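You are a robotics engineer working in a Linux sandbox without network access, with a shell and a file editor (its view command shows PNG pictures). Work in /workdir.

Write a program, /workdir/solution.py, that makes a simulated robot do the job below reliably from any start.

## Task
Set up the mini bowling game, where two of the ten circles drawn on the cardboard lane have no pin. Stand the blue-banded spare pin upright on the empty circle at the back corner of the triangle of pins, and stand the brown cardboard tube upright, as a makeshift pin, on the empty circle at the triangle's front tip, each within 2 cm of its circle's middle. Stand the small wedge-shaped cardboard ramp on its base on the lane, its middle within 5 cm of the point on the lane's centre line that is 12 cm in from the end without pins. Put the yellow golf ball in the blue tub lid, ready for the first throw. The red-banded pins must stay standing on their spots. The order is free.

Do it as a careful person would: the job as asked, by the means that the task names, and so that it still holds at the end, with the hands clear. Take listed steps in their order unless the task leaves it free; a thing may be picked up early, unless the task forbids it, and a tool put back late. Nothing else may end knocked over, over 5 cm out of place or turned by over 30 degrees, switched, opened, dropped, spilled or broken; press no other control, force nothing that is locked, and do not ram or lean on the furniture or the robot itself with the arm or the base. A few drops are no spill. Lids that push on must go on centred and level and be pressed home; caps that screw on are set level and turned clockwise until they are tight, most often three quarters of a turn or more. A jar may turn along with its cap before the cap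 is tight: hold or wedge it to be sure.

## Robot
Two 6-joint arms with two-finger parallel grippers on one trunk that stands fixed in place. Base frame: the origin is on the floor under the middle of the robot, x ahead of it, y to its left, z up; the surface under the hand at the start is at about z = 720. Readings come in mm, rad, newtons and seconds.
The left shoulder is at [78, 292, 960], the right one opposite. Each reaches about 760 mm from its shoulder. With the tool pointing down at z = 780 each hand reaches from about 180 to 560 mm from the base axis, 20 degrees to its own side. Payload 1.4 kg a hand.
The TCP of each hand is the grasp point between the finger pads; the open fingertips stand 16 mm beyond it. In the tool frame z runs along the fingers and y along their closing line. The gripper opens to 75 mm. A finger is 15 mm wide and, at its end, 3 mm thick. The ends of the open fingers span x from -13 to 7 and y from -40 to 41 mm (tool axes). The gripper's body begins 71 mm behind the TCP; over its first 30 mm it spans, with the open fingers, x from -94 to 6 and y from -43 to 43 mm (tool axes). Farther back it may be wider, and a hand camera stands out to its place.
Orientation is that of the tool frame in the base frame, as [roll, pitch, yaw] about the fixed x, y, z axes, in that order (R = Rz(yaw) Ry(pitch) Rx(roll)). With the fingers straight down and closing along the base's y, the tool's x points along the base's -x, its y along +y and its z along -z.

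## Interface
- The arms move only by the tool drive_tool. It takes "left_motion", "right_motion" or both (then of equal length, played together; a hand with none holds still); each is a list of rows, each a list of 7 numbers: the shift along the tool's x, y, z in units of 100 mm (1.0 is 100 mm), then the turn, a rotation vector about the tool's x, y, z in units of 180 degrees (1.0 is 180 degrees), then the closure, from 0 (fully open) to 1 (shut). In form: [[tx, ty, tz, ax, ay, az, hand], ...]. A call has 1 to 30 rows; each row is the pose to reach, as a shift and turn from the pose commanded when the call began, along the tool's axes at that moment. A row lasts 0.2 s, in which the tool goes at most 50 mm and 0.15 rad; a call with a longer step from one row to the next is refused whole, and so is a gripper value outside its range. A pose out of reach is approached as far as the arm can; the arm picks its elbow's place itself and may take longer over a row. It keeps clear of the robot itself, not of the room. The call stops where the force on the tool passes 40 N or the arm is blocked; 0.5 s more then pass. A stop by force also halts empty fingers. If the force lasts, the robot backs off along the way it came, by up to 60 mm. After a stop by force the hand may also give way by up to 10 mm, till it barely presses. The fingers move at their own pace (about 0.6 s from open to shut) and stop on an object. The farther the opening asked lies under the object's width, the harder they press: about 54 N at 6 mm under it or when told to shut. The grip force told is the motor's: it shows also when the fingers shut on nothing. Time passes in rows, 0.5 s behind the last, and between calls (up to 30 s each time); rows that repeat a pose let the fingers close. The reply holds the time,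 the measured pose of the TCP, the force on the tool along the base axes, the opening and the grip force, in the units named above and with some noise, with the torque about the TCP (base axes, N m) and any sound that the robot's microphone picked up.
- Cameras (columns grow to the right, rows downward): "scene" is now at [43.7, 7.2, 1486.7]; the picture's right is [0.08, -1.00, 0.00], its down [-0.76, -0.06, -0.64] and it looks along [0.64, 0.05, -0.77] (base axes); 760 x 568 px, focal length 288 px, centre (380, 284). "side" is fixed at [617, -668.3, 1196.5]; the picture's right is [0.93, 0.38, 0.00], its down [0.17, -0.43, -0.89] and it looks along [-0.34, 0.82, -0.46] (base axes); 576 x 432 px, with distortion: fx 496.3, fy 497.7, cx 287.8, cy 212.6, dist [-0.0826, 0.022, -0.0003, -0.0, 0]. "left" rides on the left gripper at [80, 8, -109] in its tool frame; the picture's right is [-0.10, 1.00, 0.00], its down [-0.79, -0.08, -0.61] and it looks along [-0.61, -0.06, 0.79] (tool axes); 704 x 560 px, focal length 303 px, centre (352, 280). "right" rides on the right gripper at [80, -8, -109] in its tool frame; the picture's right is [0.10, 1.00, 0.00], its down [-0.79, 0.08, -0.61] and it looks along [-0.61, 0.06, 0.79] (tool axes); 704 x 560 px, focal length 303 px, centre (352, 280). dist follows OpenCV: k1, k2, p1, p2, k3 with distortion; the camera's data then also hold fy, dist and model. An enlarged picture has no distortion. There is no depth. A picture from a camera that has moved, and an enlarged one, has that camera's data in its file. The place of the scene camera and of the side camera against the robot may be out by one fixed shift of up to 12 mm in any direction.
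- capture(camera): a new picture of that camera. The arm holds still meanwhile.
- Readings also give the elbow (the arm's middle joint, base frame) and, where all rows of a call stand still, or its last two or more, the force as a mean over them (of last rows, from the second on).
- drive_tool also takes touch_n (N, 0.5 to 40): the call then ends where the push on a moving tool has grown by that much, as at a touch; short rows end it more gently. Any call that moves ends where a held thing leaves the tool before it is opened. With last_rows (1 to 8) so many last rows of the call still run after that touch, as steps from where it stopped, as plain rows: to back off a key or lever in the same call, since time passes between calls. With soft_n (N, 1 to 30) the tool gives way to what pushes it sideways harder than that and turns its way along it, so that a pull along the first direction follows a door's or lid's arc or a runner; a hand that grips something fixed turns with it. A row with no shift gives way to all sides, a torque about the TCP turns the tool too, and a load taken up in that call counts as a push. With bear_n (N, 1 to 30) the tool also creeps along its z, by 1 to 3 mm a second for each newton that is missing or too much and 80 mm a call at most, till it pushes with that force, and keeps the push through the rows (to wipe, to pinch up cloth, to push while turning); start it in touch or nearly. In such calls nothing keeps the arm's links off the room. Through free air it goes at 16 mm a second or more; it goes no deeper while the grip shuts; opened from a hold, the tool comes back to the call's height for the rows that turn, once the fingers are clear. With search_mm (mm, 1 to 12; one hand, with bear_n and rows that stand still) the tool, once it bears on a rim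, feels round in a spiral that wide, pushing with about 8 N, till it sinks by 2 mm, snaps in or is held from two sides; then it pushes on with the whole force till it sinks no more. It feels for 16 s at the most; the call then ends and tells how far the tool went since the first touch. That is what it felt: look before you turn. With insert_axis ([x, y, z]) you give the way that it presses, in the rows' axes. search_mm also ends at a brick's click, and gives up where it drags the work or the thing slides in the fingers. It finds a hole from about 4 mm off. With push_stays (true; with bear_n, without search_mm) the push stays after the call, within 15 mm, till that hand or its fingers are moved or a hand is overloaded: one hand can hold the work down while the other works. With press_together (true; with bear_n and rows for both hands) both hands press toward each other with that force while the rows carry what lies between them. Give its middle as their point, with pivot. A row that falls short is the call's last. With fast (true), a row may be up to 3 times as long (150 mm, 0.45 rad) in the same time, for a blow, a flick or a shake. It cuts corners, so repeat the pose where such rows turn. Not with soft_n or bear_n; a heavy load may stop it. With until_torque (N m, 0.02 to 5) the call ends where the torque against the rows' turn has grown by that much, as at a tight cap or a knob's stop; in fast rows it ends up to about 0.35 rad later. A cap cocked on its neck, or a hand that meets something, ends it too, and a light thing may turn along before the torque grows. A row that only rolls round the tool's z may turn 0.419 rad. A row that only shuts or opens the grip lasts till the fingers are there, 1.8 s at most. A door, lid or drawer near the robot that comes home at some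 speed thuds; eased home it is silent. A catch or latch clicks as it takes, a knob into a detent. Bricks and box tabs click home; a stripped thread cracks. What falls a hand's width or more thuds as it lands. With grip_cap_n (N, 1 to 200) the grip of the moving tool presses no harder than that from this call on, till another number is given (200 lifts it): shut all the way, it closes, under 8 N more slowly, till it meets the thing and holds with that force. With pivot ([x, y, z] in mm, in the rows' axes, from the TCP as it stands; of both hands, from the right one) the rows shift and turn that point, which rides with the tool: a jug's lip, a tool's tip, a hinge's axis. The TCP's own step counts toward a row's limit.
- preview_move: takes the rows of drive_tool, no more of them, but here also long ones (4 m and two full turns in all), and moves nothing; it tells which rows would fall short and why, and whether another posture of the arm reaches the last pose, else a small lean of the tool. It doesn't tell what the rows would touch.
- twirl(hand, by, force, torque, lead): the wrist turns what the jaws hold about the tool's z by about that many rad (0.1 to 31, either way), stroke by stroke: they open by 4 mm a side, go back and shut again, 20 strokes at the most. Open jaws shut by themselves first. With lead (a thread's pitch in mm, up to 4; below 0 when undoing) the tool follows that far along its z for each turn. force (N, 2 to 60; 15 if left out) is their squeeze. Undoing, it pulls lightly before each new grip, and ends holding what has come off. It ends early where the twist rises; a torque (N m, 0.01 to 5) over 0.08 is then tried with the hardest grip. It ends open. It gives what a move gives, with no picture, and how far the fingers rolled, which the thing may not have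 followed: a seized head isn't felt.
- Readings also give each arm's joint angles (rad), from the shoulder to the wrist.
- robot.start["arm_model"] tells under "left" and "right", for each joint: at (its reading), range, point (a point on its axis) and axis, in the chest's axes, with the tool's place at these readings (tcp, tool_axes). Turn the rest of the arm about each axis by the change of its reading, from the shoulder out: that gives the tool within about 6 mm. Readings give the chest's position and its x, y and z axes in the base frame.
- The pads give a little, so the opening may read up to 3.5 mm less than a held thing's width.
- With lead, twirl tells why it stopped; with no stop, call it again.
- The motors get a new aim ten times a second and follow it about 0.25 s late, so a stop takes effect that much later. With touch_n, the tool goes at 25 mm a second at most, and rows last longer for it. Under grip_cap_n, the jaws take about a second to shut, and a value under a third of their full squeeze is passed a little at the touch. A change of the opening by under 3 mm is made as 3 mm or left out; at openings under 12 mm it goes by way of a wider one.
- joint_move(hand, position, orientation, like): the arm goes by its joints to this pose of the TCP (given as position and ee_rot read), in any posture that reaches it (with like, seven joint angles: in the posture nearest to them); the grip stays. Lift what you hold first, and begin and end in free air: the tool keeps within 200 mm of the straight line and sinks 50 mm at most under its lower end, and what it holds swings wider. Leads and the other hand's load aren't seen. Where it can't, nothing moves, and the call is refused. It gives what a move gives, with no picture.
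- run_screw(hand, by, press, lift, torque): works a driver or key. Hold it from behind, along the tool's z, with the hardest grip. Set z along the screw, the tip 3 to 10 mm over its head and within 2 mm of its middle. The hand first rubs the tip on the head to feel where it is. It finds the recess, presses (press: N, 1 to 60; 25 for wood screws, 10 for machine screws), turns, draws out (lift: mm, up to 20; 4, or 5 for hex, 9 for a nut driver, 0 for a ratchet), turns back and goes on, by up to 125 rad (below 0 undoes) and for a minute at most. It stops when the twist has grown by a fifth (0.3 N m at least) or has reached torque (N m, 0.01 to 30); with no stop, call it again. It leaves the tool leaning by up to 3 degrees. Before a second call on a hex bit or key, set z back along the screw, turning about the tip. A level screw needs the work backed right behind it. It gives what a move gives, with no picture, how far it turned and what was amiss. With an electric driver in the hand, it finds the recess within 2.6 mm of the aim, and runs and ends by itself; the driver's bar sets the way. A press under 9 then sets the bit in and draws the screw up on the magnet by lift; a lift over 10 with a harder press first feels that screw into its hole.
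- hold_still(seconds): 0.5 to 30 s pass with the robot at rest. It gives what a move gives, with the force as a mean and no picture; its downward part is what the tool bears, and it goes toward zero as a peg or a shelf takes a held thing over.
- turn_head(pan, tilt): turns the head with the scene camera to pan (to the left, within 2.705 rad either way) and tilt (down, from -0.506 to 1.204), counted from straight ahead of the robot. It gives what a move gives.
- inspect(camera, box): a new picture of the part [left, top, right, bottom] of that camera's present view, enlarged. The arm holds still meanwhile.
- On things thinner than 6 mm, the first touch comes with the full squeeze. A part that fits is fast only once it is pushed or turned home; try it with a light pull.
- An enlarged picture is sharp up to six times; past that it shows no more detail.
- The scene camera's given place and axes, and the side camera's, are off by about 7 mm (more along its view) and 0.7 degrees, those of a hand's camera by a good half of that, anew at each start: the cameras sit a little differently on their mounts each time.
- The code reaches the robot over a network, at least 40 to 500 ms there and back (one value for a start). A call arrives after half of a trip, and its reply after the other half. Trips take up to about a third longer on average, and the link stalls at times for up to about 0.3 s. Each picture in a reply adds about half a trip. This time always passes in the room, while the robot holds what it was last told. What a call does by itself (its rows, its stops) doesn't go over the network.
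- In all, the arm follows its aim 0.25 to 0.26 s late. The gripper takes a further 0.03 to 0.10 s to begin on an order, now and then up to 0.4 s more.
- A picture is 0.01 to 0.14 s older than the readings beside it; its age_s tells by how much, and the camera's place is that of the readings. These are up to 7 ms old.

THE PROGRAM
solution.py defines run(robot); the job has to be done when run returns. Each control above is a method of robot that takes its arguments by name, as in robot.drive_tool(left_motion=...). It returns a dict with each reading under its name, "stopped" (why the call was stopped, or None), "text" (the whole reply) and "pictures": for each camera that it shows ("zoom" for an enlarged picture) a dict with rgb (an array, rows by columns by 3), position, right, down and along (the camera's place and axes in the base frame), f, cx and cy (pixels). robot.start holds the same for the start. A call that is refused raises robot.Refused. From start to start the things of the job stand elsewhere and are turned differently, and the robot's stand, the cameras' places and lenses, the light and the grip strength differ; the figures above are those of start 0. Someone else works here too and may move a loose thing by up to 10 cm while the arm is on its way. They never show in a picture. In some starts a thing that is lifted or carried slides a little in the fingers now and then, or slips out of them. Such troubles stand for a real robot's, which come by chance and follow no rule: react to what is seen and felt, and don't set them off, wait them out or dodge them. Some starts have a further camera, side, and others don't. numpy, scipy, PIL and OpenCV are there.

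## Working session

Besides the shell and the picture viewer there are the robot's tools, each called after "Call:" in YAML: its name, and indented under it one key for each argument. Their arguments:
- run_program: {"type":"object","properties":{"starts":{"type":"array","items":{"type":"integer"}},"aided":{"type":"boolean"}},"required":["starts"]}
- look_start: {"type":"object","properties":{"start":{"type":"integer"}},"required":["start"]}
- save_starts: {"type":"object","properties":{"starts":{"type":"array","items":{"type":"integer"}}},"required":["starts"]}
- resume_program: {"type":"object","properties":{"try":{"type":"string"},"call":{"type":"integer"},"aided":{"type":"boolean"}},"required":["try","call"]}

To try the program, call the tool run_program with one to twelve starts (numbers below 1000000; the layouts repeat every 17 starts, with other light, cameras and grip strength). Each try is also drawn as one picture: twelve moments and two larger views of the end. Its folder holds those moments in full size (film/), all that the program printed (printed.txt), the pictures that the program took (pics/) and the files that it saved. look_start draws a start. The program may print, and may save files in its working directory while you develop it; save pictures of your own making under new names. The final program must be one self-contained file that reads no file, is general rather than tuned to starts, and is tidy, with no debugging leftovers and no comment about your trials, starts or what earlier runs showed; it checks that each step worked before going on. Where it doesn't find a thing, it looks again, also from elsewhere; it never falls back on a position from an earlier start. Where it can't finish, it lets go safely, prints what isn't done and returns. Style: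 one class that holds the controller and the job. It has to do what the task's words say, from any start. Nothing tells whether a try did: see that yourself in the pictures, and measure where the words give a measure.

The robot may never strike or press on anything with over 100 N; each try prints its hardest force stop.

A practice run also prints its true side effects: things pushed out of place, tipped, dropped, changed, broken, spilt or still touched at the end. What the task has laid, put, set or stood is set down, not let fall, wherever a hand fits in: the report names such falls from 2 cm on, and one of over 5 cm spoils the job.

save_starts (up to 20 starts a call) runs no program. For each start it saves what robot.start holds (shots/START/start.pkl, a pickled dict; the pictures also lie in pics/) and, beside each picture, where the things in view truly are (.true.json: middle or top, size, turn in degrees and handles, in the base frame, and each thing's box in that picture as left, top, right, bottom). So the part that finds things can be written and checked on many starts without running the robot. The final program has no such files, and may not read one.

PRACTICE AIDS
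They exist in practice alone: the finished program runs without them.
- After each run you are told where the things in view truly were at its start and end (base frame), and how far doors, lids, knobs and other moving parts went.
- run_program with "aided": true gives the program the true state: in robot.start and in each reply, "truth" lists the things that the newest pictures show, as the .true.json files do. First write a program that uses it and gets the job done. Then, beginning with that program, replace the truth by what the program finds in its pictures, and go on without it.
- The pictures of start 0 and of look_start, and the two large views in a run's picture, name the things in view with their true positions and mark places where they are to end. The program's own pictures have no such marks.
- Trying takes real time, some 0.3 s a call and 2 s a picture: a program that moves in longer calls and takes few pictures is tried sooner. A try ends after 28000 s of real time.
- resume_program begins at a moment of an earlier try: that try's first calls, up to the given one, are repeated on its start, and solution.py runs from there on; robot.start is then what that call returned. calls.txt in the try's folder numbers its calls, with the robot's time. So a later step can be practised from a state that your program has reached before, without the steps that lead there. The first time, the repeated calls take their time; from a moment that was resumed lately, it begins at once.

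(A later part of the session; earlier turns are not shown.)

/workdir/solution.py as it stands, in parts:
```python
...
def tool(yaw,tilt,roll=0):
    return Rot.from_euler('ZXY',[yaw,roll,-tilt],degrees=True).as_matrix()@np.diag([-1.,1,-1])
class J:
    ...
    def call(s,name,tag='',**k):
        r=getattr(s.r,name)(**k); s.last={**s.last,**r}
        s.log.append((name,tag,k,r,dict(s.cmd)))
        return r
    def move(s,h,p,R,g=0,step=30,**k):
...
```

```bash
cd /workdir; cat src/b_vision.py; cat dev/t1.py; cat dev/kin.py
```

```text
# ---------------------------------------------------------------- vision

def camera_pose(picture):
    left, _, right = np.linalg.svd(np.c_[picture["right"], picture["down"], picture["along"]])
    return pose(picture["position"], left @ right)


def make_view(picture, frame):
    """A picture as brightness and two white-balanced colour channels, with its camera."""
    rgb = np.log(cv2.GaussianBlur(np.asarray(picture["rgb"], np.float32), (0, 0), 0.8) + 12)
    red, green, blue = rgb.transpose(2, 0, 1)
    image = np.dstack([rgb.mean(2), red - blue, green - (red + blue) / 2])
    lit = image[::3, ::3][image[::3, ::3, 0] > np.median(image[..., 0]) - 0.3][:, 1:]
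    grey = np.zeros(2)
    for radius in (0.3, 0.15):
        near = lit[norm(lit - grey, axis=1) < radius]
        grey = np.median(near, axis=0) if len(near) else grey
    image[..., 1:] -= grey
    _, warmth, greenness = image.transpose(2, 0, 1)
    colours = [(warmth > 0.14) & (greenness < 0.25), (warmth > 0.4) & (greenness > 0.25),
               warmth < -0.1, warmth > 0.1, np.abs(warmth) < 0.2]
    image[..., 1:] *= 1.5
    grain = np.median(norm(image[2::4, ::4] - image[:-2:4, ::4], axis=2)) / 2
    return Record(image=image, colours=np.array(colours), grain=max(0.008, 2 * grain), gaps=None,
                  pose=frame, focal=picture["f"], centre=np.array([picture["cx"], picture["cy"]]),
                  free=np.ones(image.shape[:2], bool))


def project(view, points):
    """Pixels and depths of points."""
    local = (points - view.pose[:3, 3]) @ view.pose[:3, :3]
    depth = np.maximum(local[..., 2], 1e-3)
    return view.centre + view.focal * local[..., :2] / depth[..., None], depth


def lookup(view, points):
    """Rows and columns of points in the picture, and whether they can be seen there."""
    pixels, depth = project(view, points)
    inner = np.clip(pixels, 3, np.array(view.free.shape[::-1]) - 4)
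    columns, rows = np.moveaxis(inner.astype(int), -1, 0)
    return rows, columns, (inner == pixels).all(-1) & (depth > 20) & view.free[rows, columns]


def mask_gripper(view, tool, opening):
    covered = np.zeros(view.free.shape, np.uint8)
    for block in gripper_blocks(opening):
        pixels = project(view, placed(tool, np.vstack(block)))[0]
        cv2.fillConvexPoly(covered, cv2.convexHull(np.clip(pixels, -5e3, 5e3).astype(np.int32)), 1)
    view.free = cv2.dilate(covered, np.ones((9, 9), np.uint8)) == 0


def in_sight(view, points, things):
    seen = np.flatnonzero(lookup(view, points)[2])
    for thing in things:
        back = inv(thing.pose)
        eye = placed(back, view.pose[:3, 3])
        seen = seen[~hidden_by(thing.shape, eye, placed(back, points[seen]))]
    return seen


def visible_edges(view, things, others=()):
    """For each thing, the rows of its outline that neither the things nor the others hide."""
    rows = [outline(t.shape, placed(inv(t.pose), view.pose[:3, 3])) for t in things]
    points = np.vstack([placed(t.pose, r[:, :3]) for t, r in zip(things, rows)])
    seen = np.zeros(len(points), bool)
    seen[in_sight(view, points, [*things, *others])] = True
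    return [r[s] for r, s in zip(rows, np.split(seen, np.cumsum([len(r) for r in rows])))]


def trace(view, things, edges):
    """Where the edges lie in the picture, and how they move there when their points move."""
    rows = np.vstack([(e.reshape(-1, 3, 3) @ t.pose[:3, :3].T + [t.pose[:3, 3], 0 * Z, 0 * Z])
                      for t, e in zip(things, edges)])
    points = rows[:, 0]
    pixels, depth = project(view, points)
    along, darker = (project(view, points + rows[:, i])[0] - pixels for i in (1, 2))
    normal = unit(along[:, ::-1] * (-1, 1))
    outward = (normal * (pixels - view.centre)).sum(1) / view.focal
    return Record(points=points, pixels=pixels, normal=normal, scale=view.focal / depth,
                  pull=np.c_[normal, -outward] * (view.focal / depth)[:, None] @ view.pose[:3, :3].T,
                  darker=np.sign((darker * normal).sum(1)),
                  length=np.minimum(norm(along, axis=1), 4),
                  owner=np.repeat(np.arange(len(things)), [len(e) for e in edges]))


def nearest_edges(view, traced, reach):
    """Offsets (pixels) to the likeliest edge across each traced point, and its strength (0 to 1)."""
    span = int(min(2.5 * reach.max(), 45)) + 3
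    offsets = np.arange(-span, span + 1)
    across = traced.pixels[:, None] - 0.5 + traced.normal[:, None] * offsets[:, None]
    along = traced.normal[:, None, ::-1] * (1, -1)
    profile = sum(cv2.remap(view.image, (across + along * side).astype(np.float32), None,
                            cv2.INTER_LINEAR, borderMode=cv2.BORDER_REPLICATE)
                  for side in (-1.5, 0, 1.5)) / 3
    change = (profile[:, 2:] - profile[:, :-2]) / 2
    slope = norm(change, axis=2) * (change[..., 0] * traced.darker[:, None] <= 0)
    before, at, after, offsets = slope[:, :-2], slope[:, 1:-1], slope[:, 2:], offsets[2:-2]
    strength = np.clip((at - view.grain) / 0.04, 0, 1) * (at > before) * (at >= after)
    merit = strength * np.exp(-0.5 * (offsets / reach[:, None]) ** 2)
    best = np.arange(len(at)), merit.argmax(1)
    bend = np.minimum(before[best] - 2 * at[best] + after[best], -1e-6)
    fine = np.clip((before[best] - after[best]) / bend / 2, -0.5, 0.5)
    return offsets[best[1]] + fine, strength[best]


def fit(view, things, movers, others=()):
    """Moves the camera or the things until the outlines lie on the picture's edges.

    Each mover is (members that move as one, pivot, covariance of their twist); a member is a thing
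    or the view.  Returns each mover's twist, and the covariance of them all.
    """
    prior = block_diag(*[mover[2] for mover in movers])
    information = total_information = inv(prior)
    total = np.zeros(len(prior))
    for stage, slack in enumerate((1, 0.8, 0.6, 0.4, 0.3, 0.2, 0.1, 0, 0)):
        if stage in (0, 4):
            edges = visible_edges(view, things, others)
        traced = trace(view, things, edges)
        if not len(traced.points):
            break
        jacobian = []
        for (members, pivot, _), twist in zip(movers, total.reshape(-1, 6)):
            moved = np.array([any(t is m for m in members) for t in things])[traced.owner]
            sign = moved - 1.0 * any(m is view for m in members)
            lever = traced.points - pivot - twist[:3]
            jacobian.append(sign[:, None] * np.c_[traced.pull, np.cross(lever, traced.pull)])
        jacobian = np.hstack(jacobian)
        doubt = np.sqrt(((jacobian @ prior) * jacobian).sum(1))
        reach = np.hypot(1.2 + 0.25 * traced.scale, slack * np.minimum(doubt, 18))
        offset, strength = nearest_edges(view, traced, reach)
        step = np.zeros(len(prior))
        for _ in range(4):
            miss = (offset - jacobian @ step) / (0.7 * reach)
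            weight = strength * traced.length / (12 * reach ** 2 * (1 + miss ** 2) ** 2)
            total_information = information + jacobian.T @ (jacobian * weight[:, None])
            step = np.linalg.solve(total_information,
                                   jacobian.T @ (weight * offset) - information @ total)
        for (members, pivot, _), twist, change in zip(movers, total.reshape(-1, 6),
                                                      step.reshape(-1, 6)):
            for member in members:
                member.pose = motion(change, pivot + twist[:3]) @ member.pose
        total += step
    return total.reshape(-1, 6), inv(total_information)


def agreement(view, things, others=()):
    """For each thing: the share of its outline that the picture bears out, and its length (px)."""
    traced = trace(view, things, visible_edges(view, things, others))
    if not len(traced.points):
        return np.zeros(len(things)), np.zeros(len(things))
    reach = 1.2 + 0.5 * traced.scale
    offset, strength = nearest_edges(view, traced, reach)
    borne_out = np.minimum(3 * strength, 1) * (np.abs(offset) < reach)
    length = np.bincount(traced.owner, traced.length, len(things))
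    share = np.bincount(traced.owner, traced.length * borne_out, len(things)) / (length + 1e-6)
    for i, thing in enumerate(things):
        share[i] *= colour_match(view, thing, [*things, *others])
    return share, length


def colour_match(view, thing, things):
    """How well a thing's colours are found where it should be, going by the worst of them."""
    worst = 1.0
    for colour in np.unique(thing.shape.skin[:, 3]).astype(int):
        points = placed(thing.pose, sample(thing.shape.skin[thing.shape.skin[:, 3] == colour], 80)[:, :3])
        rows, columns, _ = lookup(view, points[in_sight(view, points, things)])
        if len(rows) > 4:
            worst = min(worst, view.colours[colour, rows, columns].mean() / 0.6)
    return worst


def sample(rows, count):
    return rows[np.random.default_rng(0).permutation(len(rows))[:count]]


def gap_maps(view):
    """Distances (px) to the nearest pixel of each colour, then to an edge of each direction."""
    if view.gaps is None:
        right, down = (cv2.Sobel(view.image, cv2.CV_32F, *order) / 8 for order in ((1, 0), (0, 1)))
        tensor = ((right + 1j * down) ** 2).sum(2)
        slope = np.sqrt(np.abs(tensor)).astype(np.float32)
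        crest = (slope > 2 * view.grain) & (slope > 0.7 * cv2.dilate(slope, np.ones((3, 3))))
        facing = [np.cos(np.angle(tensor) - 2 * np.pi * k / DIRECTIONS) > 0.75
                  for k in range(DIRECTIONS)]
        view.gaps = np.array([cv2.distanceTransform((~layer).astype(np.uint8), cv2.DIST_L2, 3)
                              for layer in [*view.colours, *(crest & f for f in facing)]])
    return view.gaps


def closeness(view, points, layers, motions, tolerance):
    """For each motion, how near the moved points come to what their layers of gap_maps() mark."""
    if not len(points):
        return np.ones(len(motions))
    moved = points @ motions[:, :3, :3].transpose(0, 2, 1) + motions[:, None, :3, 3]
    rows, columns, seen = lookup(view, moved)
    near = np.exp(-0.5 * (np.minimum(gap_maps(view)[layers, rows, columns], 99) / tolerance) ** 2)
    return np.where(seen, near, 0.35).mean(1)


def rough_match(view, things, motions, tolerance, count=120):
    """For each motion of the things, a coarse measure of how they would fit the picture."""
    traced = trace(view, things, visible_edges(view, things))
    chosen = sample(np.arange(len(traced.points)), count)
    angle = np.arctan2(*traced.normal[chosen].T[::-1])
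    layers = len(view.colours) + np.round(angle / np.pi * DIRECTIONS).astype(int) % DIRECTIONS
    skin = np.vstack([np.c_[placed(t.pose, part[:, :3]), part[:, 3]]
                      for t in things for part in [sample(t.shape.skin, 30)]])
    skin = skin[lookup(view, skin[:, :3])[2]]
    return (closeness(view, traced.points[chosen], layers, motions, tolerance)
            * closeness(view, skin[:, :3], skin[:, 3].astype(int), motions, tolerance))


def leaders(scores, keys, count):
    """Indices of the best scores whose keys lie more than 1 apart."""
    scores, chosen = np.array(scores, float), []
    while len(chosen) < count and len(scores) and scores.max() > 0:
        chosen.append(scores.argmax())
        scores[norm(keys - keys[chosen[-1]], axis=1) <= 1] = 0
    return chosen


def twist_grid(axes, *steps):
    """Twists over all combinations of six ranges (mm, then degrees) along the given axes."""
    grid = np.array(list(product(*[np.atleast_1d(s) for s in steps])), float)
    return np.c_[grid[:, :3] @ axes.T, np.radians(grid[:, 3:]) @ axes.T]


def refit(view, thing, twists, pivot, doubt, others=(), tolerance=4, tries=3):
    """Fits one thing from where it is and from the likeliest twists; returns the best agreement."""
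    motions = np.array([motion(twist, pivot) for twist in twists])
    scores = rough_match(view, [thing], motions, tolerance)
    starts = motions[leaders(scores, twists * [0.2, 0.2, 0.2, 15, 15, 15], tries)]
    results = []
    for start in [np.eye(4), *starts]:
        trial = Record(shape=thing.shape, pose=start @ thing.pose)
        fit(view, [trial], [([trial], placed(start, pivot), doubt)], others)
        results.append((agreement(view, [trial], others)[0][0], trial.pose))
    share, thing.pose = max(results, key=lambda result: result[0])
    return share


def search(view, kind, poses, places, others=()):
    """The best (agreement, thing) over resting poses at places, clear of the other things."""
    skin = SHAPES[kind].skin
    skin = sample(skin[skin[:, 3] == skin[:, 3].min()], 16)
    shifts = np.tile(np.eye(4), (len(places), 1, 1))
    shifts[:, :3, 3] = places
    tolerance = (9 if kind == "lane" else 5) * view.focal / np.median(project(view, places)[1])
    frames, scores = [], []
    for rest in poses:
        coloured = closeness(view, placed(rest, skin[:, :3]), skin[:, 3].astype(int), shifts,
                             1.5 * tolerance) > 0.8
        tiles = np.floor(places[:, :2] / 160) @ (1, 100)
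        for tile in np.unique(tiles[coloured]):
            group = shifts[coloured & (tiles == tile)]
            middle = group[len(group) // 2]
            score = rough_match(view, [body(kind, middle @ rest)], group @ inv(middle), tolerance)
            for i in np.argsort(-score)[:5]:
                frames.append(group[i] @ rest)
                scores.append(score[i])
    best = 0, None
    if frames:
        keys = np.array([placed(frame, [60 * X, 60 * Z]).ravel() for frame in frames]) / 25
        for i in leaders(scores, keys, 8):
            trial = body(kind, frames[i])
            if not any(overlap(trial, other) for other in others):
                sway = spread((6, 6, 3 if kind != "lane" else 12), (0, 0, 4))
                fit(view, [trial], [([trial], skin_of(trial).mean(0), sway)], others)
                share, length = agreement(view, [trial], others)
                if length[0] > 60 and share[0] > best[0]:
                    best = share[0], trial
    return best


def overlap(thing, other):
    """Whether two things stand on much the same place."""
    if {thing.kind, other.kind} & {"lane", "lid"}:
        return False
    return norm(skin_of(thing).mean(0)[:2] - skin_of(other).mean(0)[:2]) < 22


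import pickle,time,numpy as np
exec(open('../src/a_geometry.py').read()+open('../src/b_vision.py').read())
np.set_printoptions(precision=1,suppress=True,linewidth=200)
log=pickle.load(open('../runs/002_start0/log.pkl','rb'))
P=log[4][3]['pictures']['zoom']; t=time.time(); V=make_view(P,camera_pose(P)); print(V.grain,time.time()-t,{k:(len(s.skin),len(s.edges)) for k,s in SHAPES.items()},len(hand_points(50)))
found=[]
for kind in ('lane','ramp','tube','pin','ball','lid'):
  for way in resting_poses(kind):
    st=12 if kind=='lane' else 6
    places=np.array(list(product(np.arange(170,800,st),np.arange(-400,450,st),[TABLE])),float)
    t=time.time(); q,b=search(V,kind,way,places,found); print(kind,len(way),'%.2f'%q,b and (b.pose[:3,3],bearing(b.pose[:,0])),'%.1fs'%(time.time()-t))
    if way[0][2,2]>.9: keep=b
  found.append(keep)
import numpy as np, pickle
from scipy.spatial.transform import Rotation as Rot
def rv(v): return Rot.from_rotvec(v).as_matrix()
class Arm:
    def __init__(s,model,chest=(0,0,960.)):
        k=[0,1,3,4,5,6]
        s.q0=np.array(model['at'])[k]; s.lim=np.array(model['range'])[k]
        s.pt=np.array(model['point'])[k]+chest; s.ax=np.array(model['axis'])[k]
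        s.ax/=np.linalg.norm(s.ax,axis=1)[:,None]
        s.tcp=np.array(model['tcp'])+chest
        u,_,v=np.linalg.svd(np.array(model['tool_axes']).T); s.R0=u@v
    def fk(s,q,jac=False):
        R=np.eye(3); t=np.zeros(3); P=[];A=[]
        for i in range(6):
            P.append(R@s.pt[i]+t); A.append(R@s.ax[i])
            Ri=rv(s.ax[i]*(q[i]-s.q0[i])); t=t+R@(s.pt[i]-Ri@s.pt[i]); R=R@Ri
        p=R@s.tcp+t
        if jac:
            P=np.array(P);A=np.array(A)
            return p,R@s.R0,np.vstack([np.cross(A,p-P).T,A.T]),P
        return p,R@s.R0
    def ik(s,p,R,q=None):
        q=s.q0.copy() if q is None else q.copy()
        for it in range(80):
            pp,RR,J,_=s.fk(q,True)
            e=np.r_[p-pp,200*Rot.from_matrix(R@RR.T).as_rotvec()]; J[3:]*=200
            if np.linalg.norm(e)<0.05: break
            d=np.linalg.solve(J.T@J+100*np.eye(6),J.T@e); d*=min(1,0.3/np.abs(d).max())
            q=np.clip(q+d,s.lim[:,0],s.lim[:,1])
        return q,np.linalg.norm(e)
def tool(yaw,tilt,roll=0):
    "fingers down, leaning forward by tilt, heading yaw (deg)"
    return Rot.from_euler('ZXY',[yaw,roll,-tilt],degrees=True).as_matrix()@np.diag([-1.,1,-1])
if __name__=='__main__':
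    st=pickle.load(open('shots/0/start.pkl','rb'))
    A={h:Arm(st['arm_model'][h]) for h in ('left','right')}
    np.set_printoptions(precision=2,suppress=True)
    print(tool(0,30))
    for s in range(1,17,3):
        s2=pickle.load(open(f'shots/{s}/start.pkl','rb'))
        for h in A:
            q=np.array(s2[h+'_joint angles'])[[0,1,3,4,5,6]]
            p,R=A[h].fk(q); print(s,h,p-s2[h+'_position'],np.degrees(Rot.from_matrix(R@Rot.from_euler('xyz',s2[h+'_ee_rot']).as_matrix().T).as_rotvec()))
    for name,p in [('tube',(663,222,810)),('tube',(663,222,860)),('tube',(613,172,810)),('pin',(596,347,800)),('pin',(596,347,880))]:
        az=np.degrees(np.arctan2(p[1]-300,p[0]-60))
        for t in (20,25,30,35,40,45):
            q,e=A['left'].ik(np.array(p,float),tool(az,t)); print(name,p,t,q,round(e,1))
```

View /workdir/start0/pics/000_scene.png

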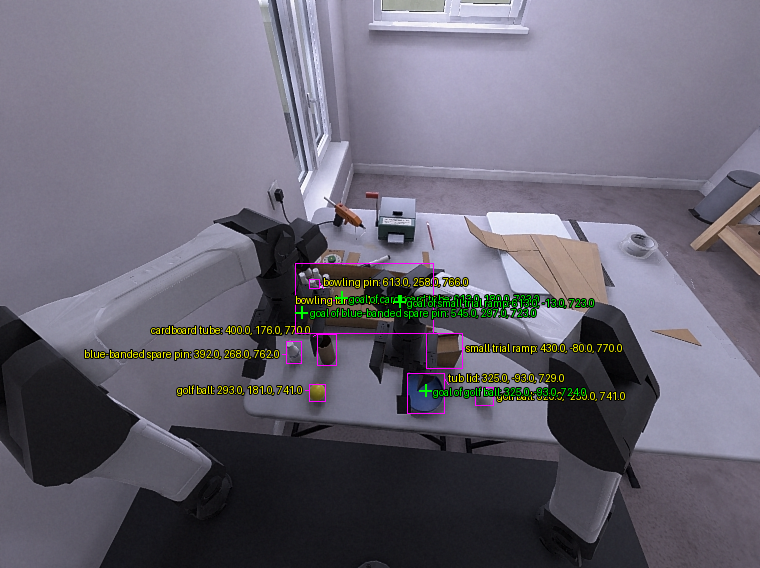

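```bash
cd /workdir; cat solution.py; ls runs/002_start0 runs/002_start0/pics | head -60; cat dev/grid.py; cat shots/0/pics/*scene*.true.json | head -c 3000
```

```text
import numpy as np, pickle
from scipy.spatial.transform import Rotation as Rot
def tool(yaw,tilt,roll=0):
    return Rot.from_euler('ZXY',[yaw,roll,-tilt],degrees=True).as_matrix()@np.diag([-1.,1,-1])
class J:
    def __init__(s,robot):
        s.r=robot; s.last=robot.start; s.log=[]
        s.cmd={h:s.pose(h) for h in ('left','right')}
    def pose(s,h):
        return np.array(s.last[h+'_position']),Rot.from_euler('xyz',s.last[h+'_ee_rot']).as_matrix()
    def call(s,name,tag='',**k):
        r=getattr(s.r,name)(**k); s.last={**s.last,**r}
        s.log.append((name,tag,k,r,dict(s.cmd)))
        return r
    def move(s,h,p,R,g=0,step=30,**k):
        p0,R0=s.cmd[h]; p=np.array(p,float)
        d=R0.T@(p-p0); w=Rot.from_matrix(R0.T@R).as_rotvec()
        n=int(max(1,np.ceil(np.linalg.norm(d)/step),np.ceil(np.linalg.norm(w)/0.12)))
        rows=[list(d*i/n/100)+list(w*i/n/np.pi)+[g] for i in list(range(1,n+1))+[n]]
        s.cmd[h]=(p,R)
        r=s.call('drive_tool',**{h+'_motion':rows},**k)
        pp,RR=s.pose(h)
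        print(h,np.round(p),'err',np.round(pp-p,1),np.round(np.degrees(Rot.from_matrix(RR@R.T).as_rotvec()),1),r['stopped'],r[h+'_force'],list(r.get('pictures',{})),r['clock'])
        return r

def run(robot):
    j=J(robot)
    j.move('right',(330,-200,930),tool(0,0))
    j.move('left',(200,330,1000),tool(0,0))
    def px(P,X):
        d=np.array(X)-P['position']; z=d@P['along']; return P['cx']+P['f']*d@P['right']/z,P['cy']+P['f']*d@P['down']/z
    P=robot.start['pictures']['side']
    for yaw in (22,112):
        j.move('right',(380,-150,900),tool(yaw,0))
        u,v=px(P,(390,-150,960)); w=110
        j.call('inspect',camera='side',box=[int(u-w),max(0,int(v-w*.75)),int(u+w),int(v+w*.75)])
    j.move('right',(300,-330,930),tool(0,0))
    for g in (0,0.45,0.9):
        j.move('right',(300,-330,930),tool(0,0),g)
        j.move('right',(300,-330,930),tool(0,0),g)
        print(j.last['right_width'])
        j.call('capture',camera='right')
    j.move('left',(300,250,930),tool(0,0))
    for g in (0,0.45,0.9):
        j.move('left',(300,250,930),tool(0,0),g)
        j.move('left',(300,250,930),tool(0,0),g)
        print(j.last['left_width'])
        j.call('capture',camera='left')
    for tgt,R in [((400,260,900),tool(0,30)),((400,260,870),tool(0,30)),((600,180,900),tool(-10,35)),((600,180,870),tool(-10,35)),((597,183,870),tool(-10,35))]:
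        tgt=np.array(tgt,float); off=np.zeros(3)
        for i in range(5):
            j.move('left',tgt+off,R,step=10)
            e=tgt-j.pose('left')[0]; print('   -> miss',np.round(-e,1)); off+=e
    print(robot.preview_move(left_motion=[[0,0,2,0,0,0,0]]))
    pickle.dump(j.log,open('log.pkl','wb'))
runs/002_start0:
calls.txt
film
film.png
log.pkl
pics
printed.txt
solution.py

runs/002_start0/pics:
000_left.json
000_left.png
000_right.json
000_right.png
000_scene.json
000_scene.png
000_side.json
000_side.png
005_scene.json
005_scene.png
006_zoom.json
006_zoom.png
007_zoom.json
007_zoom.png
009_left.json
009_left.png
012_left.json
012_left.png
014_left.json
014_left.png
016_left.json
016_left.png
019_left.json
019_left.png
021_left.json
021_left.png
023_left.json
023_left.png
026_left.json
026_left.png
028_left.json
028_left.png
031_left.json
031_left.png
033_left.json
033_left.png
036_left.json
036_left.png
038_left.json
038_left.png
041_right.json
041_right.png
043_right.json
043_right.png
045_right.json
045_right.png
048_right.json
048_right.png
050_right.json
050_right.png
import sys,cv2,numpy as np
def grid(ims,cols,out,w=None,names=None):
    if w: ims=[cv2.resize(i,(w,int(i.shape[0]*w/i.shape[1])),interpolation=cv2.INTER_AREA) for i in ims]
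    H=max(i.shape[0] for i in ims);W=max(i.shape[1] for i in ims)
    rows=-(-len(ims)//cols); G=np.zeros((rows*H,cols*W,3),np.uint8)
    for k,i in enumerate(ims):
        r,c=divmod(k,cols); G[r*H:r*H+i.shape[0],c*W:c*W+i.shape[1]]=i
        if names: cv2.putText(G,str(names[k]),(c*W+4,r*H+16),0,0.5,(0,255,255),1)
    cv2.imwrite(out,G)
if __name__=='__main__':
    cols=int(sys.argv[1]); w=int(sys.argv[2]); f=sys.argv[3:]
    grid([cv2.imread(x) for x in f],cols,'/workdir/dev/t.png',w or None,[x.split('/')[-1] for x in f])
{"time_s": 0.0, "things": [{"name": "blue-banded spare pin", "centre": [392.0, 268.0, 762.0], "size": [30.0, 29.0, 85.0], "yaw": 108.0, "tilt": 0, "foot_top_z": [720.0, 805.0], "box": [286, 341, 301, 363]}, {"name": "left corner spot", "top": [545.0, 297.0, 723.0], "size": [36.0, 36.0], "yaw": 90.0}, {"name": "cardboard tube", "centre": [400.0, 176.0, 770.0], "size": [44.0, 42.0, 100.0], "yaw": 13.0, "tilt": 0, "foot_top_z": [720.0, 820.0], "box": [317, 334, 336, 365]}, {"name": "front pin spot", "top": [613.0, 180.0, 723.0], "size": [36.0, 36.0], "yaw": 90.0}, {"name": "small trial ramp", "centre": [430.0, -80.0, 770.0], "size": [210.0, 57.0, 101.0], "yaw": 90.0, "tilt": 0, "foot_top_z": [720.0, 821.0], "box": [426, 333, 462, 368]}, {"name": "head of the lane", "top": [613.0, -13.0, 723.0], "size": [240.0, 160.0], "yaw": 90.0}, {"name": "golf ball", "centre": [293.0, 181.0, 741.0], "size": [43.0, 43.0, 43.0], "yaw": 108.0, "tilt": 0, "foot_top_z": [720.0, 763.0], "box": [309, 384, 325, 401]}, {"name": "blue tub lid", "top": [325.0, -93.0, 724.0], "size": [90.0, 90.0], "yaw": 1.0}, {"name": "tub lid", "centre": [325.0, -93.0, 729.0], "size": [110.0, 108.0, 18.0], "yaw": 1.0, "tilt": 0, "foot_top_z": [720.0, 738.0], "box": [407, 373, 444, 413]}, {"name":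 "golf ball", "centre": [320.0, -250.0, 741.0], "size": [43.0, 43.0, 43.0], "yaw": 90.0, "tilt": 0, "foot_top_z": [720.0, 763.0], "box": [475, 387, 493, 405]}, {"name": "bowling pin", "centre": [568.0, 258.0, 766.0], "size": [30.0, 29.0, 85.0], "yaw": -70.0, "tilt": 0, "foot_top_z": [723.0, 808.0]}, {"name": "bowling pin", "centre": [590.0, 219.0, 766.0], "size": [30.0, 29.0, 85.0], "yaw": 170.0, "tilt": 0, "foot_top_z": [723.0, 808.0]}, {"name": "tapered cardboard offcut", "centre": [591.0, -164.0, 722.0], "size": [90.0, 25.0, 3.0], "yaw": 170.0, "tilt": 0, "foot_top_z": [720.0, 723.0]}, {"name": "bowling pin", "centre": [590.0, 297.0, 766.0], "size": [30.0, 29.0, 85.0], "yaw": 50.0, "tilt": 0, "foot_top_z": [723.0, 808.0]}, {"name": "bowling pin", "centre": [613.0, 258.0, 766.0], "size": [30.0, 29.0, 85.0], "yaw": -110.0, "tilt": 0, "foot_top_z": [723.0, 808.0], "box": [309, 279, 319, 288]}, {"name": "bowling lane", "centre": [613.0, 120.0, 772.0], "size": [490.0, 210.0, 105.0], "yaw": 90.0, "tilt": 0, "foot_top_z": [720.0, 825.0], "box": [295, 263, 433, 333]}]}
```

```bash
cd /workdir/dev; python -c "
import pickle,cv2
log=pickle.load(open('../runs/002_start0/log.pkl','rb'))
for i,l in enumerate(log[:10]): print(i,l[0],l[1],str(l[2])[:200])
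P=log[4][3]['pictures']['zoom']
print({k:v for k,v in P.items() if k!='rgb'})
cv2.imwrite('t.png',cv2.resize(P['rgb'][...,::-1],None,fx=1.5,fy=1.5,interpolation=cv2.INTER_CUBIC))
"
```

```text
0 drive_tool  {'right_motion': [[np.float64(0.02000504558288307), np.float64(-0.2792962582700461), np.float64(-0.039035922254458906), np.float64(0.0002773243530799238), np.float64(-0.00014518367831727462), np.float
1 drive_tool  {'left_motion': [[np.float64(0.13086617268578757), np.float64(0.24682726589803783), np.float64(0.005643195537366739), np.float64(-0.00029653004382885735), np.float64(-0.0002124422619420718), np.float6
2 turn_head  {'pan': 0.15, 'tilt': 1.0}
3 capture  {'camera': 'scene'}
4 inspect  {'camera': 'scene', 'box': [260, 206, 503, 388]}
5 inspect  {'camera': 'scene', 'box': [287, 215, 374, 280]}
6 drive_tool  {'left_motion': [[np.float64(-0.2), np.float64(-0.14), np.float64(0.1), np.float64(0.0), np.float64(0.0), np.float64(0.0), 0], [np.float64(-0.4), np.float64(-0.28), np.float64(0.2), np.float64(0.0), n
7 capture  {'camera': 'left'}
8 drive_tool  {'left_motion': [[np.float64(-0.06), np.float64(0.0), np.float64(0.14), np.float64(0.0), np.float64(-0.033333333333333326), np.float64(0.0), 0], [np.float64(-0.12), np.float64(0.0), np.float64(0.28), 
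9 capture  {'camera': 'left'}
{'position': array([  33.7,   12. , 1475.8]), 'right': array([ 0.1487, -0.9889,  0.    ]), 'down': array([-0.8321, -0.1251, -0.5403]), 'along': array([ 0.5343,  0.0803, -0.8414]), 'f': 900.3, 'cx': 375.3, 'cy': 243.4, 'age_s': 0.104}
```

View /workdir/dev/t.png

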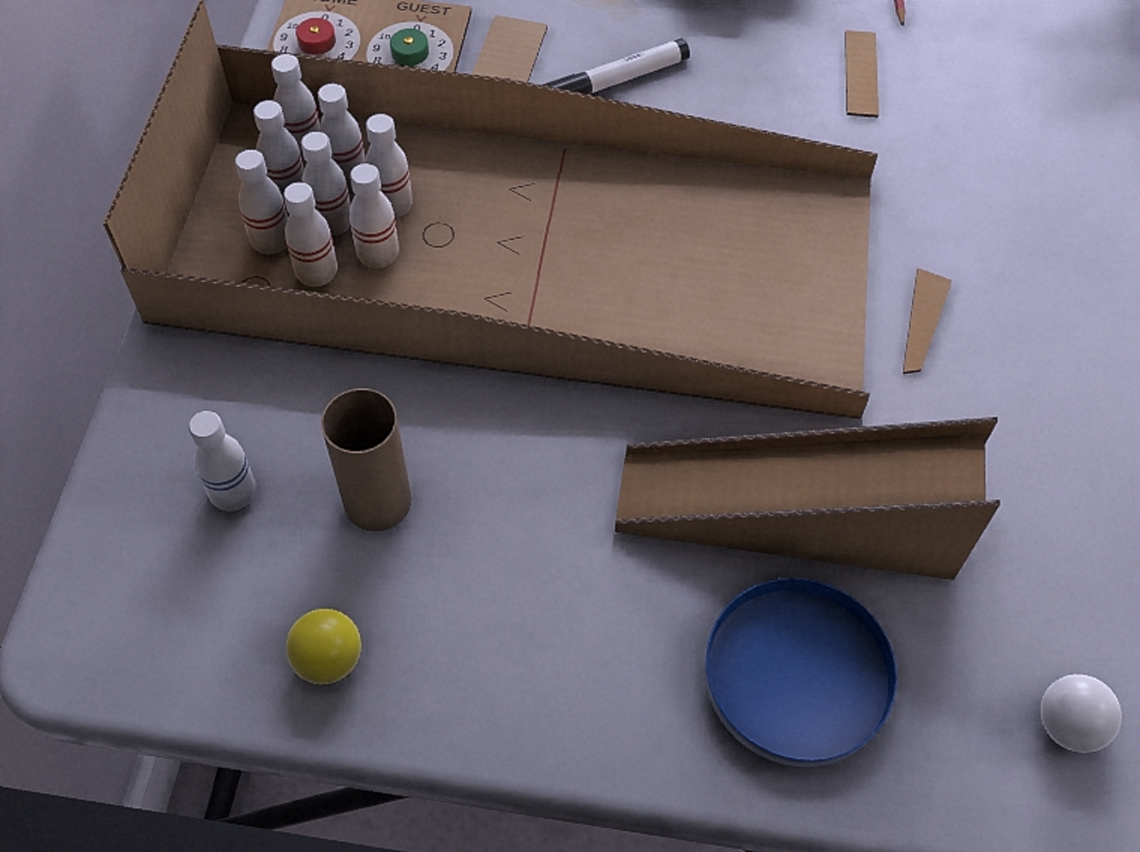

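```bash
cd /workdir; cp solution.py dev/explore.py; python - <<'E'
s=open('dev/explore.py').read()
s=s[:s.index('def run(robot)')]+'''
def run(robot):
    j=J(robot)
    j.move('left',(230,310,980),tool(-20,0))
    j.move('right',(230,-310,980),tool(40,0))
    j.call('turn_head',pan=0.0,tilt=1.05)
    P=j.call('capture',camera='scene')['pictures']['scene']
    def px(P,X):
        d=np.array(X)-P['position']; z=d@P['along']; return P['cx']+P['f']*d@P['right']/z,P['cy']+P['f']*d@P['down']/z
    pts=np.array([px(P,(x,y,z)) for x in (170,780) for y in (-260,430) for z in (720,825)])
    print(pts.min(0),pts.max(0))
    j.call('inspect',camera='scene',box=[int(v) for v in (*pts.min(0),*pts.max(0))])
    j.call('inspect',camera='scene',box=[215,175,415,325])
    j.call('inspect',camera='scene',box=[215,275,415,425])
    j.call('inspect',camera='scene',box=[325,175,525,325])
    j.call('inspect',camera='scene',box=[325,275,525,425])
    for h in ('left','right'): j.call('capture',camera=h)
    pickle.dump((robot.start,j.log),open('log.pkl','wb'))
'''
open('solution.py','w').write(s)
E
```

```text
(no output)
```

Call:
run_program:
  starts: [1,2]
  aided: true

```text
start 1: the program ran to its end; ended at 9 s after 11 calls; force stops 0; side effects: none; picture: runs/004_start1/film.png
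truly, at the start (base frame, mm): blue-banded spare pin middle [367.0, 243.0, 762.0], turned 81.0 degrees; left corner spot top [545.0, 297.0, 723.0], turned 90.0 degrees; cardboard tube middle [364.0, 159.0, 770.0], turned 15.0 degrees; front pin spot top [613.0, 180.0, 723.0], turned 90.0 degrees; small trial ramp middle [447.0, -70.0, 770.0], turned -86.0 degrees; head of the lane top [613.0, -13.0, 723.0], turned 90.0 degrees; golf ball middle [355.0, 42.0, 741.0], turned 90.0 degrees; blue tub lid top [338.0, -148.0, 724.0], turned -4.0 degrees; tub lid middle [338.0, -148.0, 729.0], turned -4.0 degrees; golf ball middle [320.0, -250.0, 741.0], turned 90.0 degrees; bowling pin middle [568.0, 258.0, 766.0], turned -70.0 degrees; bowling pin middle [590.0, 219.0, 766.0], turned 170.0 degrees; bowling pin middle [590.0, 297.0, 766.0], turned 50.0 degrees; bowling pin middle [613.0, 258.0, 766.0], turned -110.0 degrees; tapered cardboard offcut middle [591.0, -164.0, 722.0], turned 170.0 degrees; bowling lane middle [613.0, 120.0, 772.0], turned 90.0 degrees
truly, at the end (base frame, mm): blue-banded spare pin middle [367.0, 243.0, 762.0], turned 81.0 degrees; left corner spot top [545.0, 297.0, 723.0], turned 90.0 degrees; cardboard tube middle [364.0, 159.0, 770.0], turned 15.0 degrees; front pin spot top [613.0, 180.0, 723.0], turned 90.0 degrees; small trial ramp middle [447.0, -70.0, 770.0], turned -86.0 degrees; head of the lane top [613.0, -13.0, 723.0], turned 90.0 degrees; golf ball middle [355.0, 42.0, 741.0], turned 90.0 degrees; blue tub lid top [338.0, -148.0, 724.0], turned -4.0 degrees; golf ball middle [320.0, -250.0, 741.0], turned 90.0 degrees; tub lid middle [338.0, -148.0, 729.0], turned -4.0 degrees; bowling pin middle [568.0, 258.0, 766.0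], turned -70.0 degrees; bowling pin middle [590.0, 297.0, 766.0], turned 50.0 degrees; bowling pin middle [590.0, 219.0, 766.0], turned 170.0 degrees; bowling pin middle [613.0, 258.0, 766.0], turned -110.0 degrees
left [230. 310. 980.] err [ 0.7  0.4 -1.3] [-0.  -0.1 -0. ] None [2.9, -0.5, 1.5] [] 2.0
right [ 230. -310.  980.] err [1.2 2.1 0. ] [-0.1 -0.3 -0.3] None [2.4, 2.1, 1.1] [] 4.7
[137.00001775 159.39491471] [527.02562285 409.70300577]

start 2: the program ran to its end; ended at 7 s after 11 calls; force stops 0; side effects: none; picture: runs/004_start2/film.png
truly, at the start (base frame, mm): blue-banded spare pin middle [345.0, 248.0, 762.0], turned -106.0 degrees; cardboard tube middle [354.0, 154.0, 770.0], turned 109.0 degrees; front pin spot top [563.0, 180.0, 723.0], turned 90.0 degrees; small trial ramp middle [395.0, -109.0, 770.0], turned -98.0 degrees; head of the lane top [563.0, -13.0, 723.0], turned 90.0 degrees; golf ball middle [377.0, 67.0, 741.0], turned 140.0 degrees; blue tub lid top [225.0, -84.0, 724.0], turned 88.0 degrees; tub lid middle [225.0, -84.0, 729.0], turned 88.0 degrees; golf ball middle [270.0, -250.0, 741.0], turned 90.0 degrees; bowling pin middle [518.0, 258.0, 766.0], turned -70.0 degrees; tapered cardboard offcut middle [541.0, -165.0, 722.0], turned 170.0 degrees; bowling pin middle [540.0, 219.0, 766.0], turned 170.0 degrees; bowling pin middle [541.0, 297.0, 766.0], turned 50.0 degrees; bowling pin middle [563.0, 258.0, 766.0], turned -110.0 degrees; bowling pin middle [586.0, 219.0, 766.0], turned 130.0 degrees; bowling pin middle [586.0, 297.0, 766.0], turned 10.0 degrees
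truly, at the end (base frame, mm): blue-banded spare pin middle [345.0, 248.0, 762.0], turned -106.0 degrees; cardboard tube middle [354.0, 154.0, 770.0], turned 109.0 degrees; front pin spot top [563.0, 180.0, 723.0], turned 90.0 degrees; small trial ramp middle [395.0, -109.0, 770.0], turned -98.0 degrees; head of the lane top [563.0, -13.0, 723.0], turned 90.0 degrees; golf ball middle [377.0, 67.0, 741.0], turned 140.0 degrees; blue tub lid top [225.0, -84.0, 724.0], turned 88.0 degrees; golf ball middle [270.0, -250.0, 741.0], turned 90.0 degrees; tub lid middle [225.0, -84.0, 729.0], turned 88.0 degrees; bowling pin middle [518.0, 258.0, 766.0], turned -70.0 degrees; bowling pin middle [541.0, 297.0, 766.0], turned 50.0 degrees; bowling pin middle [540.0, 219.0, 766.0], turned 170.0 degrees; bowling pin middle [563.0, 258.0, 766.0], turned -110.0 degrees; bowling pin middle [586.0, 297.0, 766.0], turned 10.0 degrees; bowling pin middle [586.0, 219.0, 766.0], turned 130.0 degrees; tapered cardboard offcut middle [541.0, -165.0, 722.0], turned 170.0 degrees
left [230. 310. 980.] err [ 3.2 -1.2  0.9] [0.1 0.2 0.2] None [1.3, -0.5, 3.5] [] 1.7
right [ 230. -310.  980.] err [ 3.7 -1.8  0.7] [-0.3 -0.3 -0.2] None [2.5, 0.7, 0.7] [] 4.3
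[129.32595564 155.33292023] [531.14897556 413.51162243]
```

```bash
cd /workdir; ls runs/004_start1/pics; python dev/grid.py 3 600 runs/004_start1/pics/00[4-9]*.png runs/004_start1/pics/01*.png
```

```text
000_left.json
000_left.png
000_right.json
000_right.png
000_scene.json
000_scene.png
000_side.json
000_side.png
005_scene.json
005_scene.png
006_zoom.json
006_zoom.png
007_zoom.json
007_zoom.png
008_zoom.json
008_zoom.png
009_zoom.json
009_zoom.png
010_zoom.json
010_zoom.png
011_left.json
011_left.png
012_right.json
012_right.png
```

View /workdir/dev/t.png

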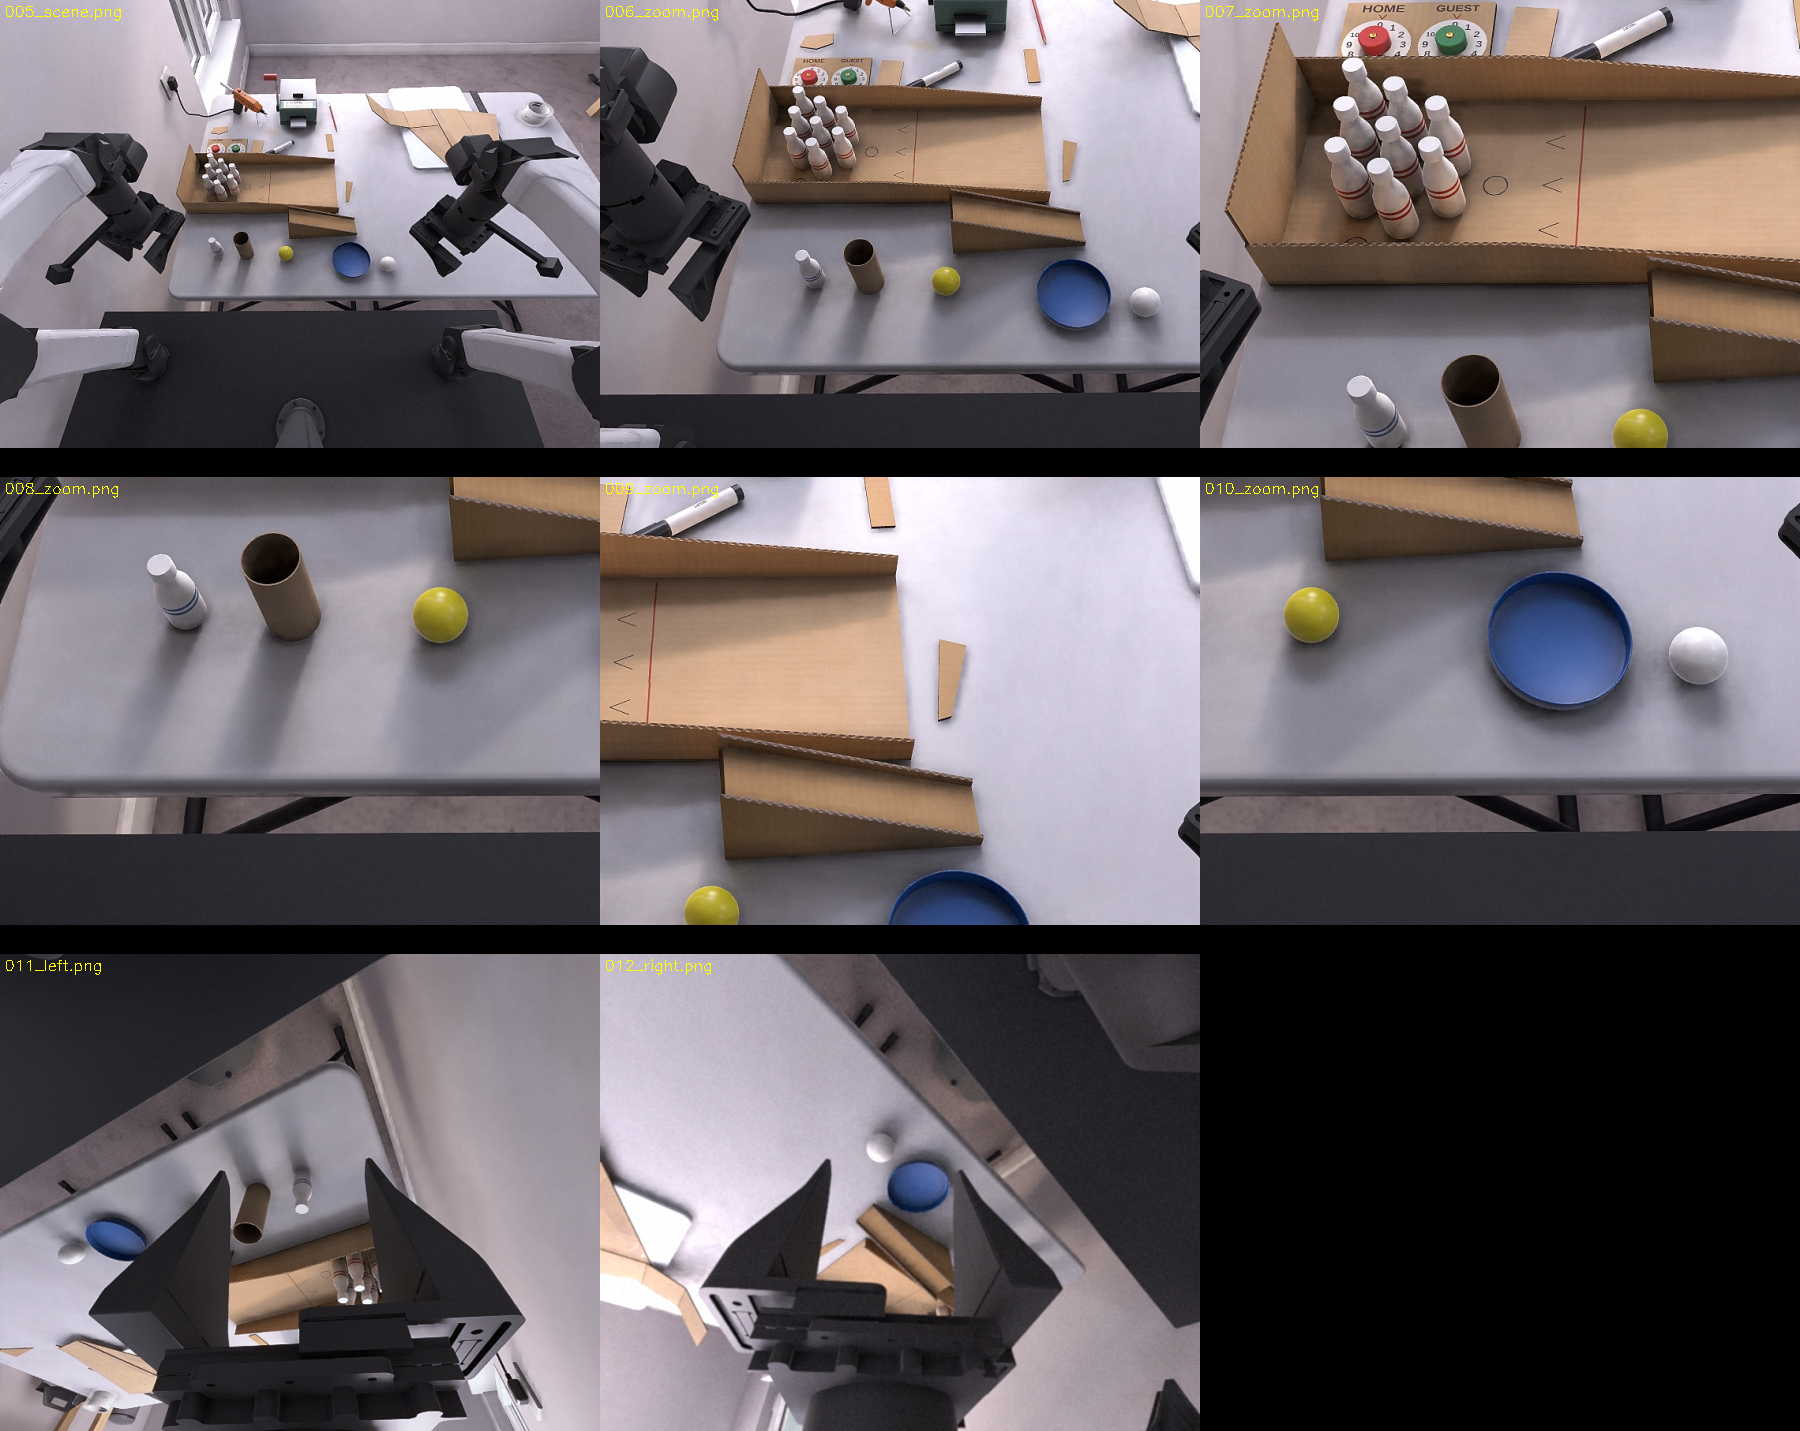

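```bash
cd /workdir; python - <<'E'
s=open('solution.py').read()
s=s.replace("(230,310,980),tool(-20,0)","(190,350,990),tool(-20,0)").replace("(230,-310,980),tool(40,0)","(190,-350,990),tool(40,0)")
s=s.replace("        print(h,np.round(p)","        if r['stopped']: print(h,np.round(p)").replace("    print(pts.min(0),pts.max(0))\n","")
s=s.replace("box=[int(v) for v in (*pts.min(0),*pts.max(0))]","box=[200,165,520,405]")
s=s.replace("[215,175,415,325]","[190,165,390,315]").replace("[215,275,415,425]","[190,265,390,415]").replace("[325,175,525,325]","[340,165,540,315]").replace("[325,275,525,425]","[340,265,540,415]")
open('solution.py','w').write(s)
E
```

```text
(no output)
```

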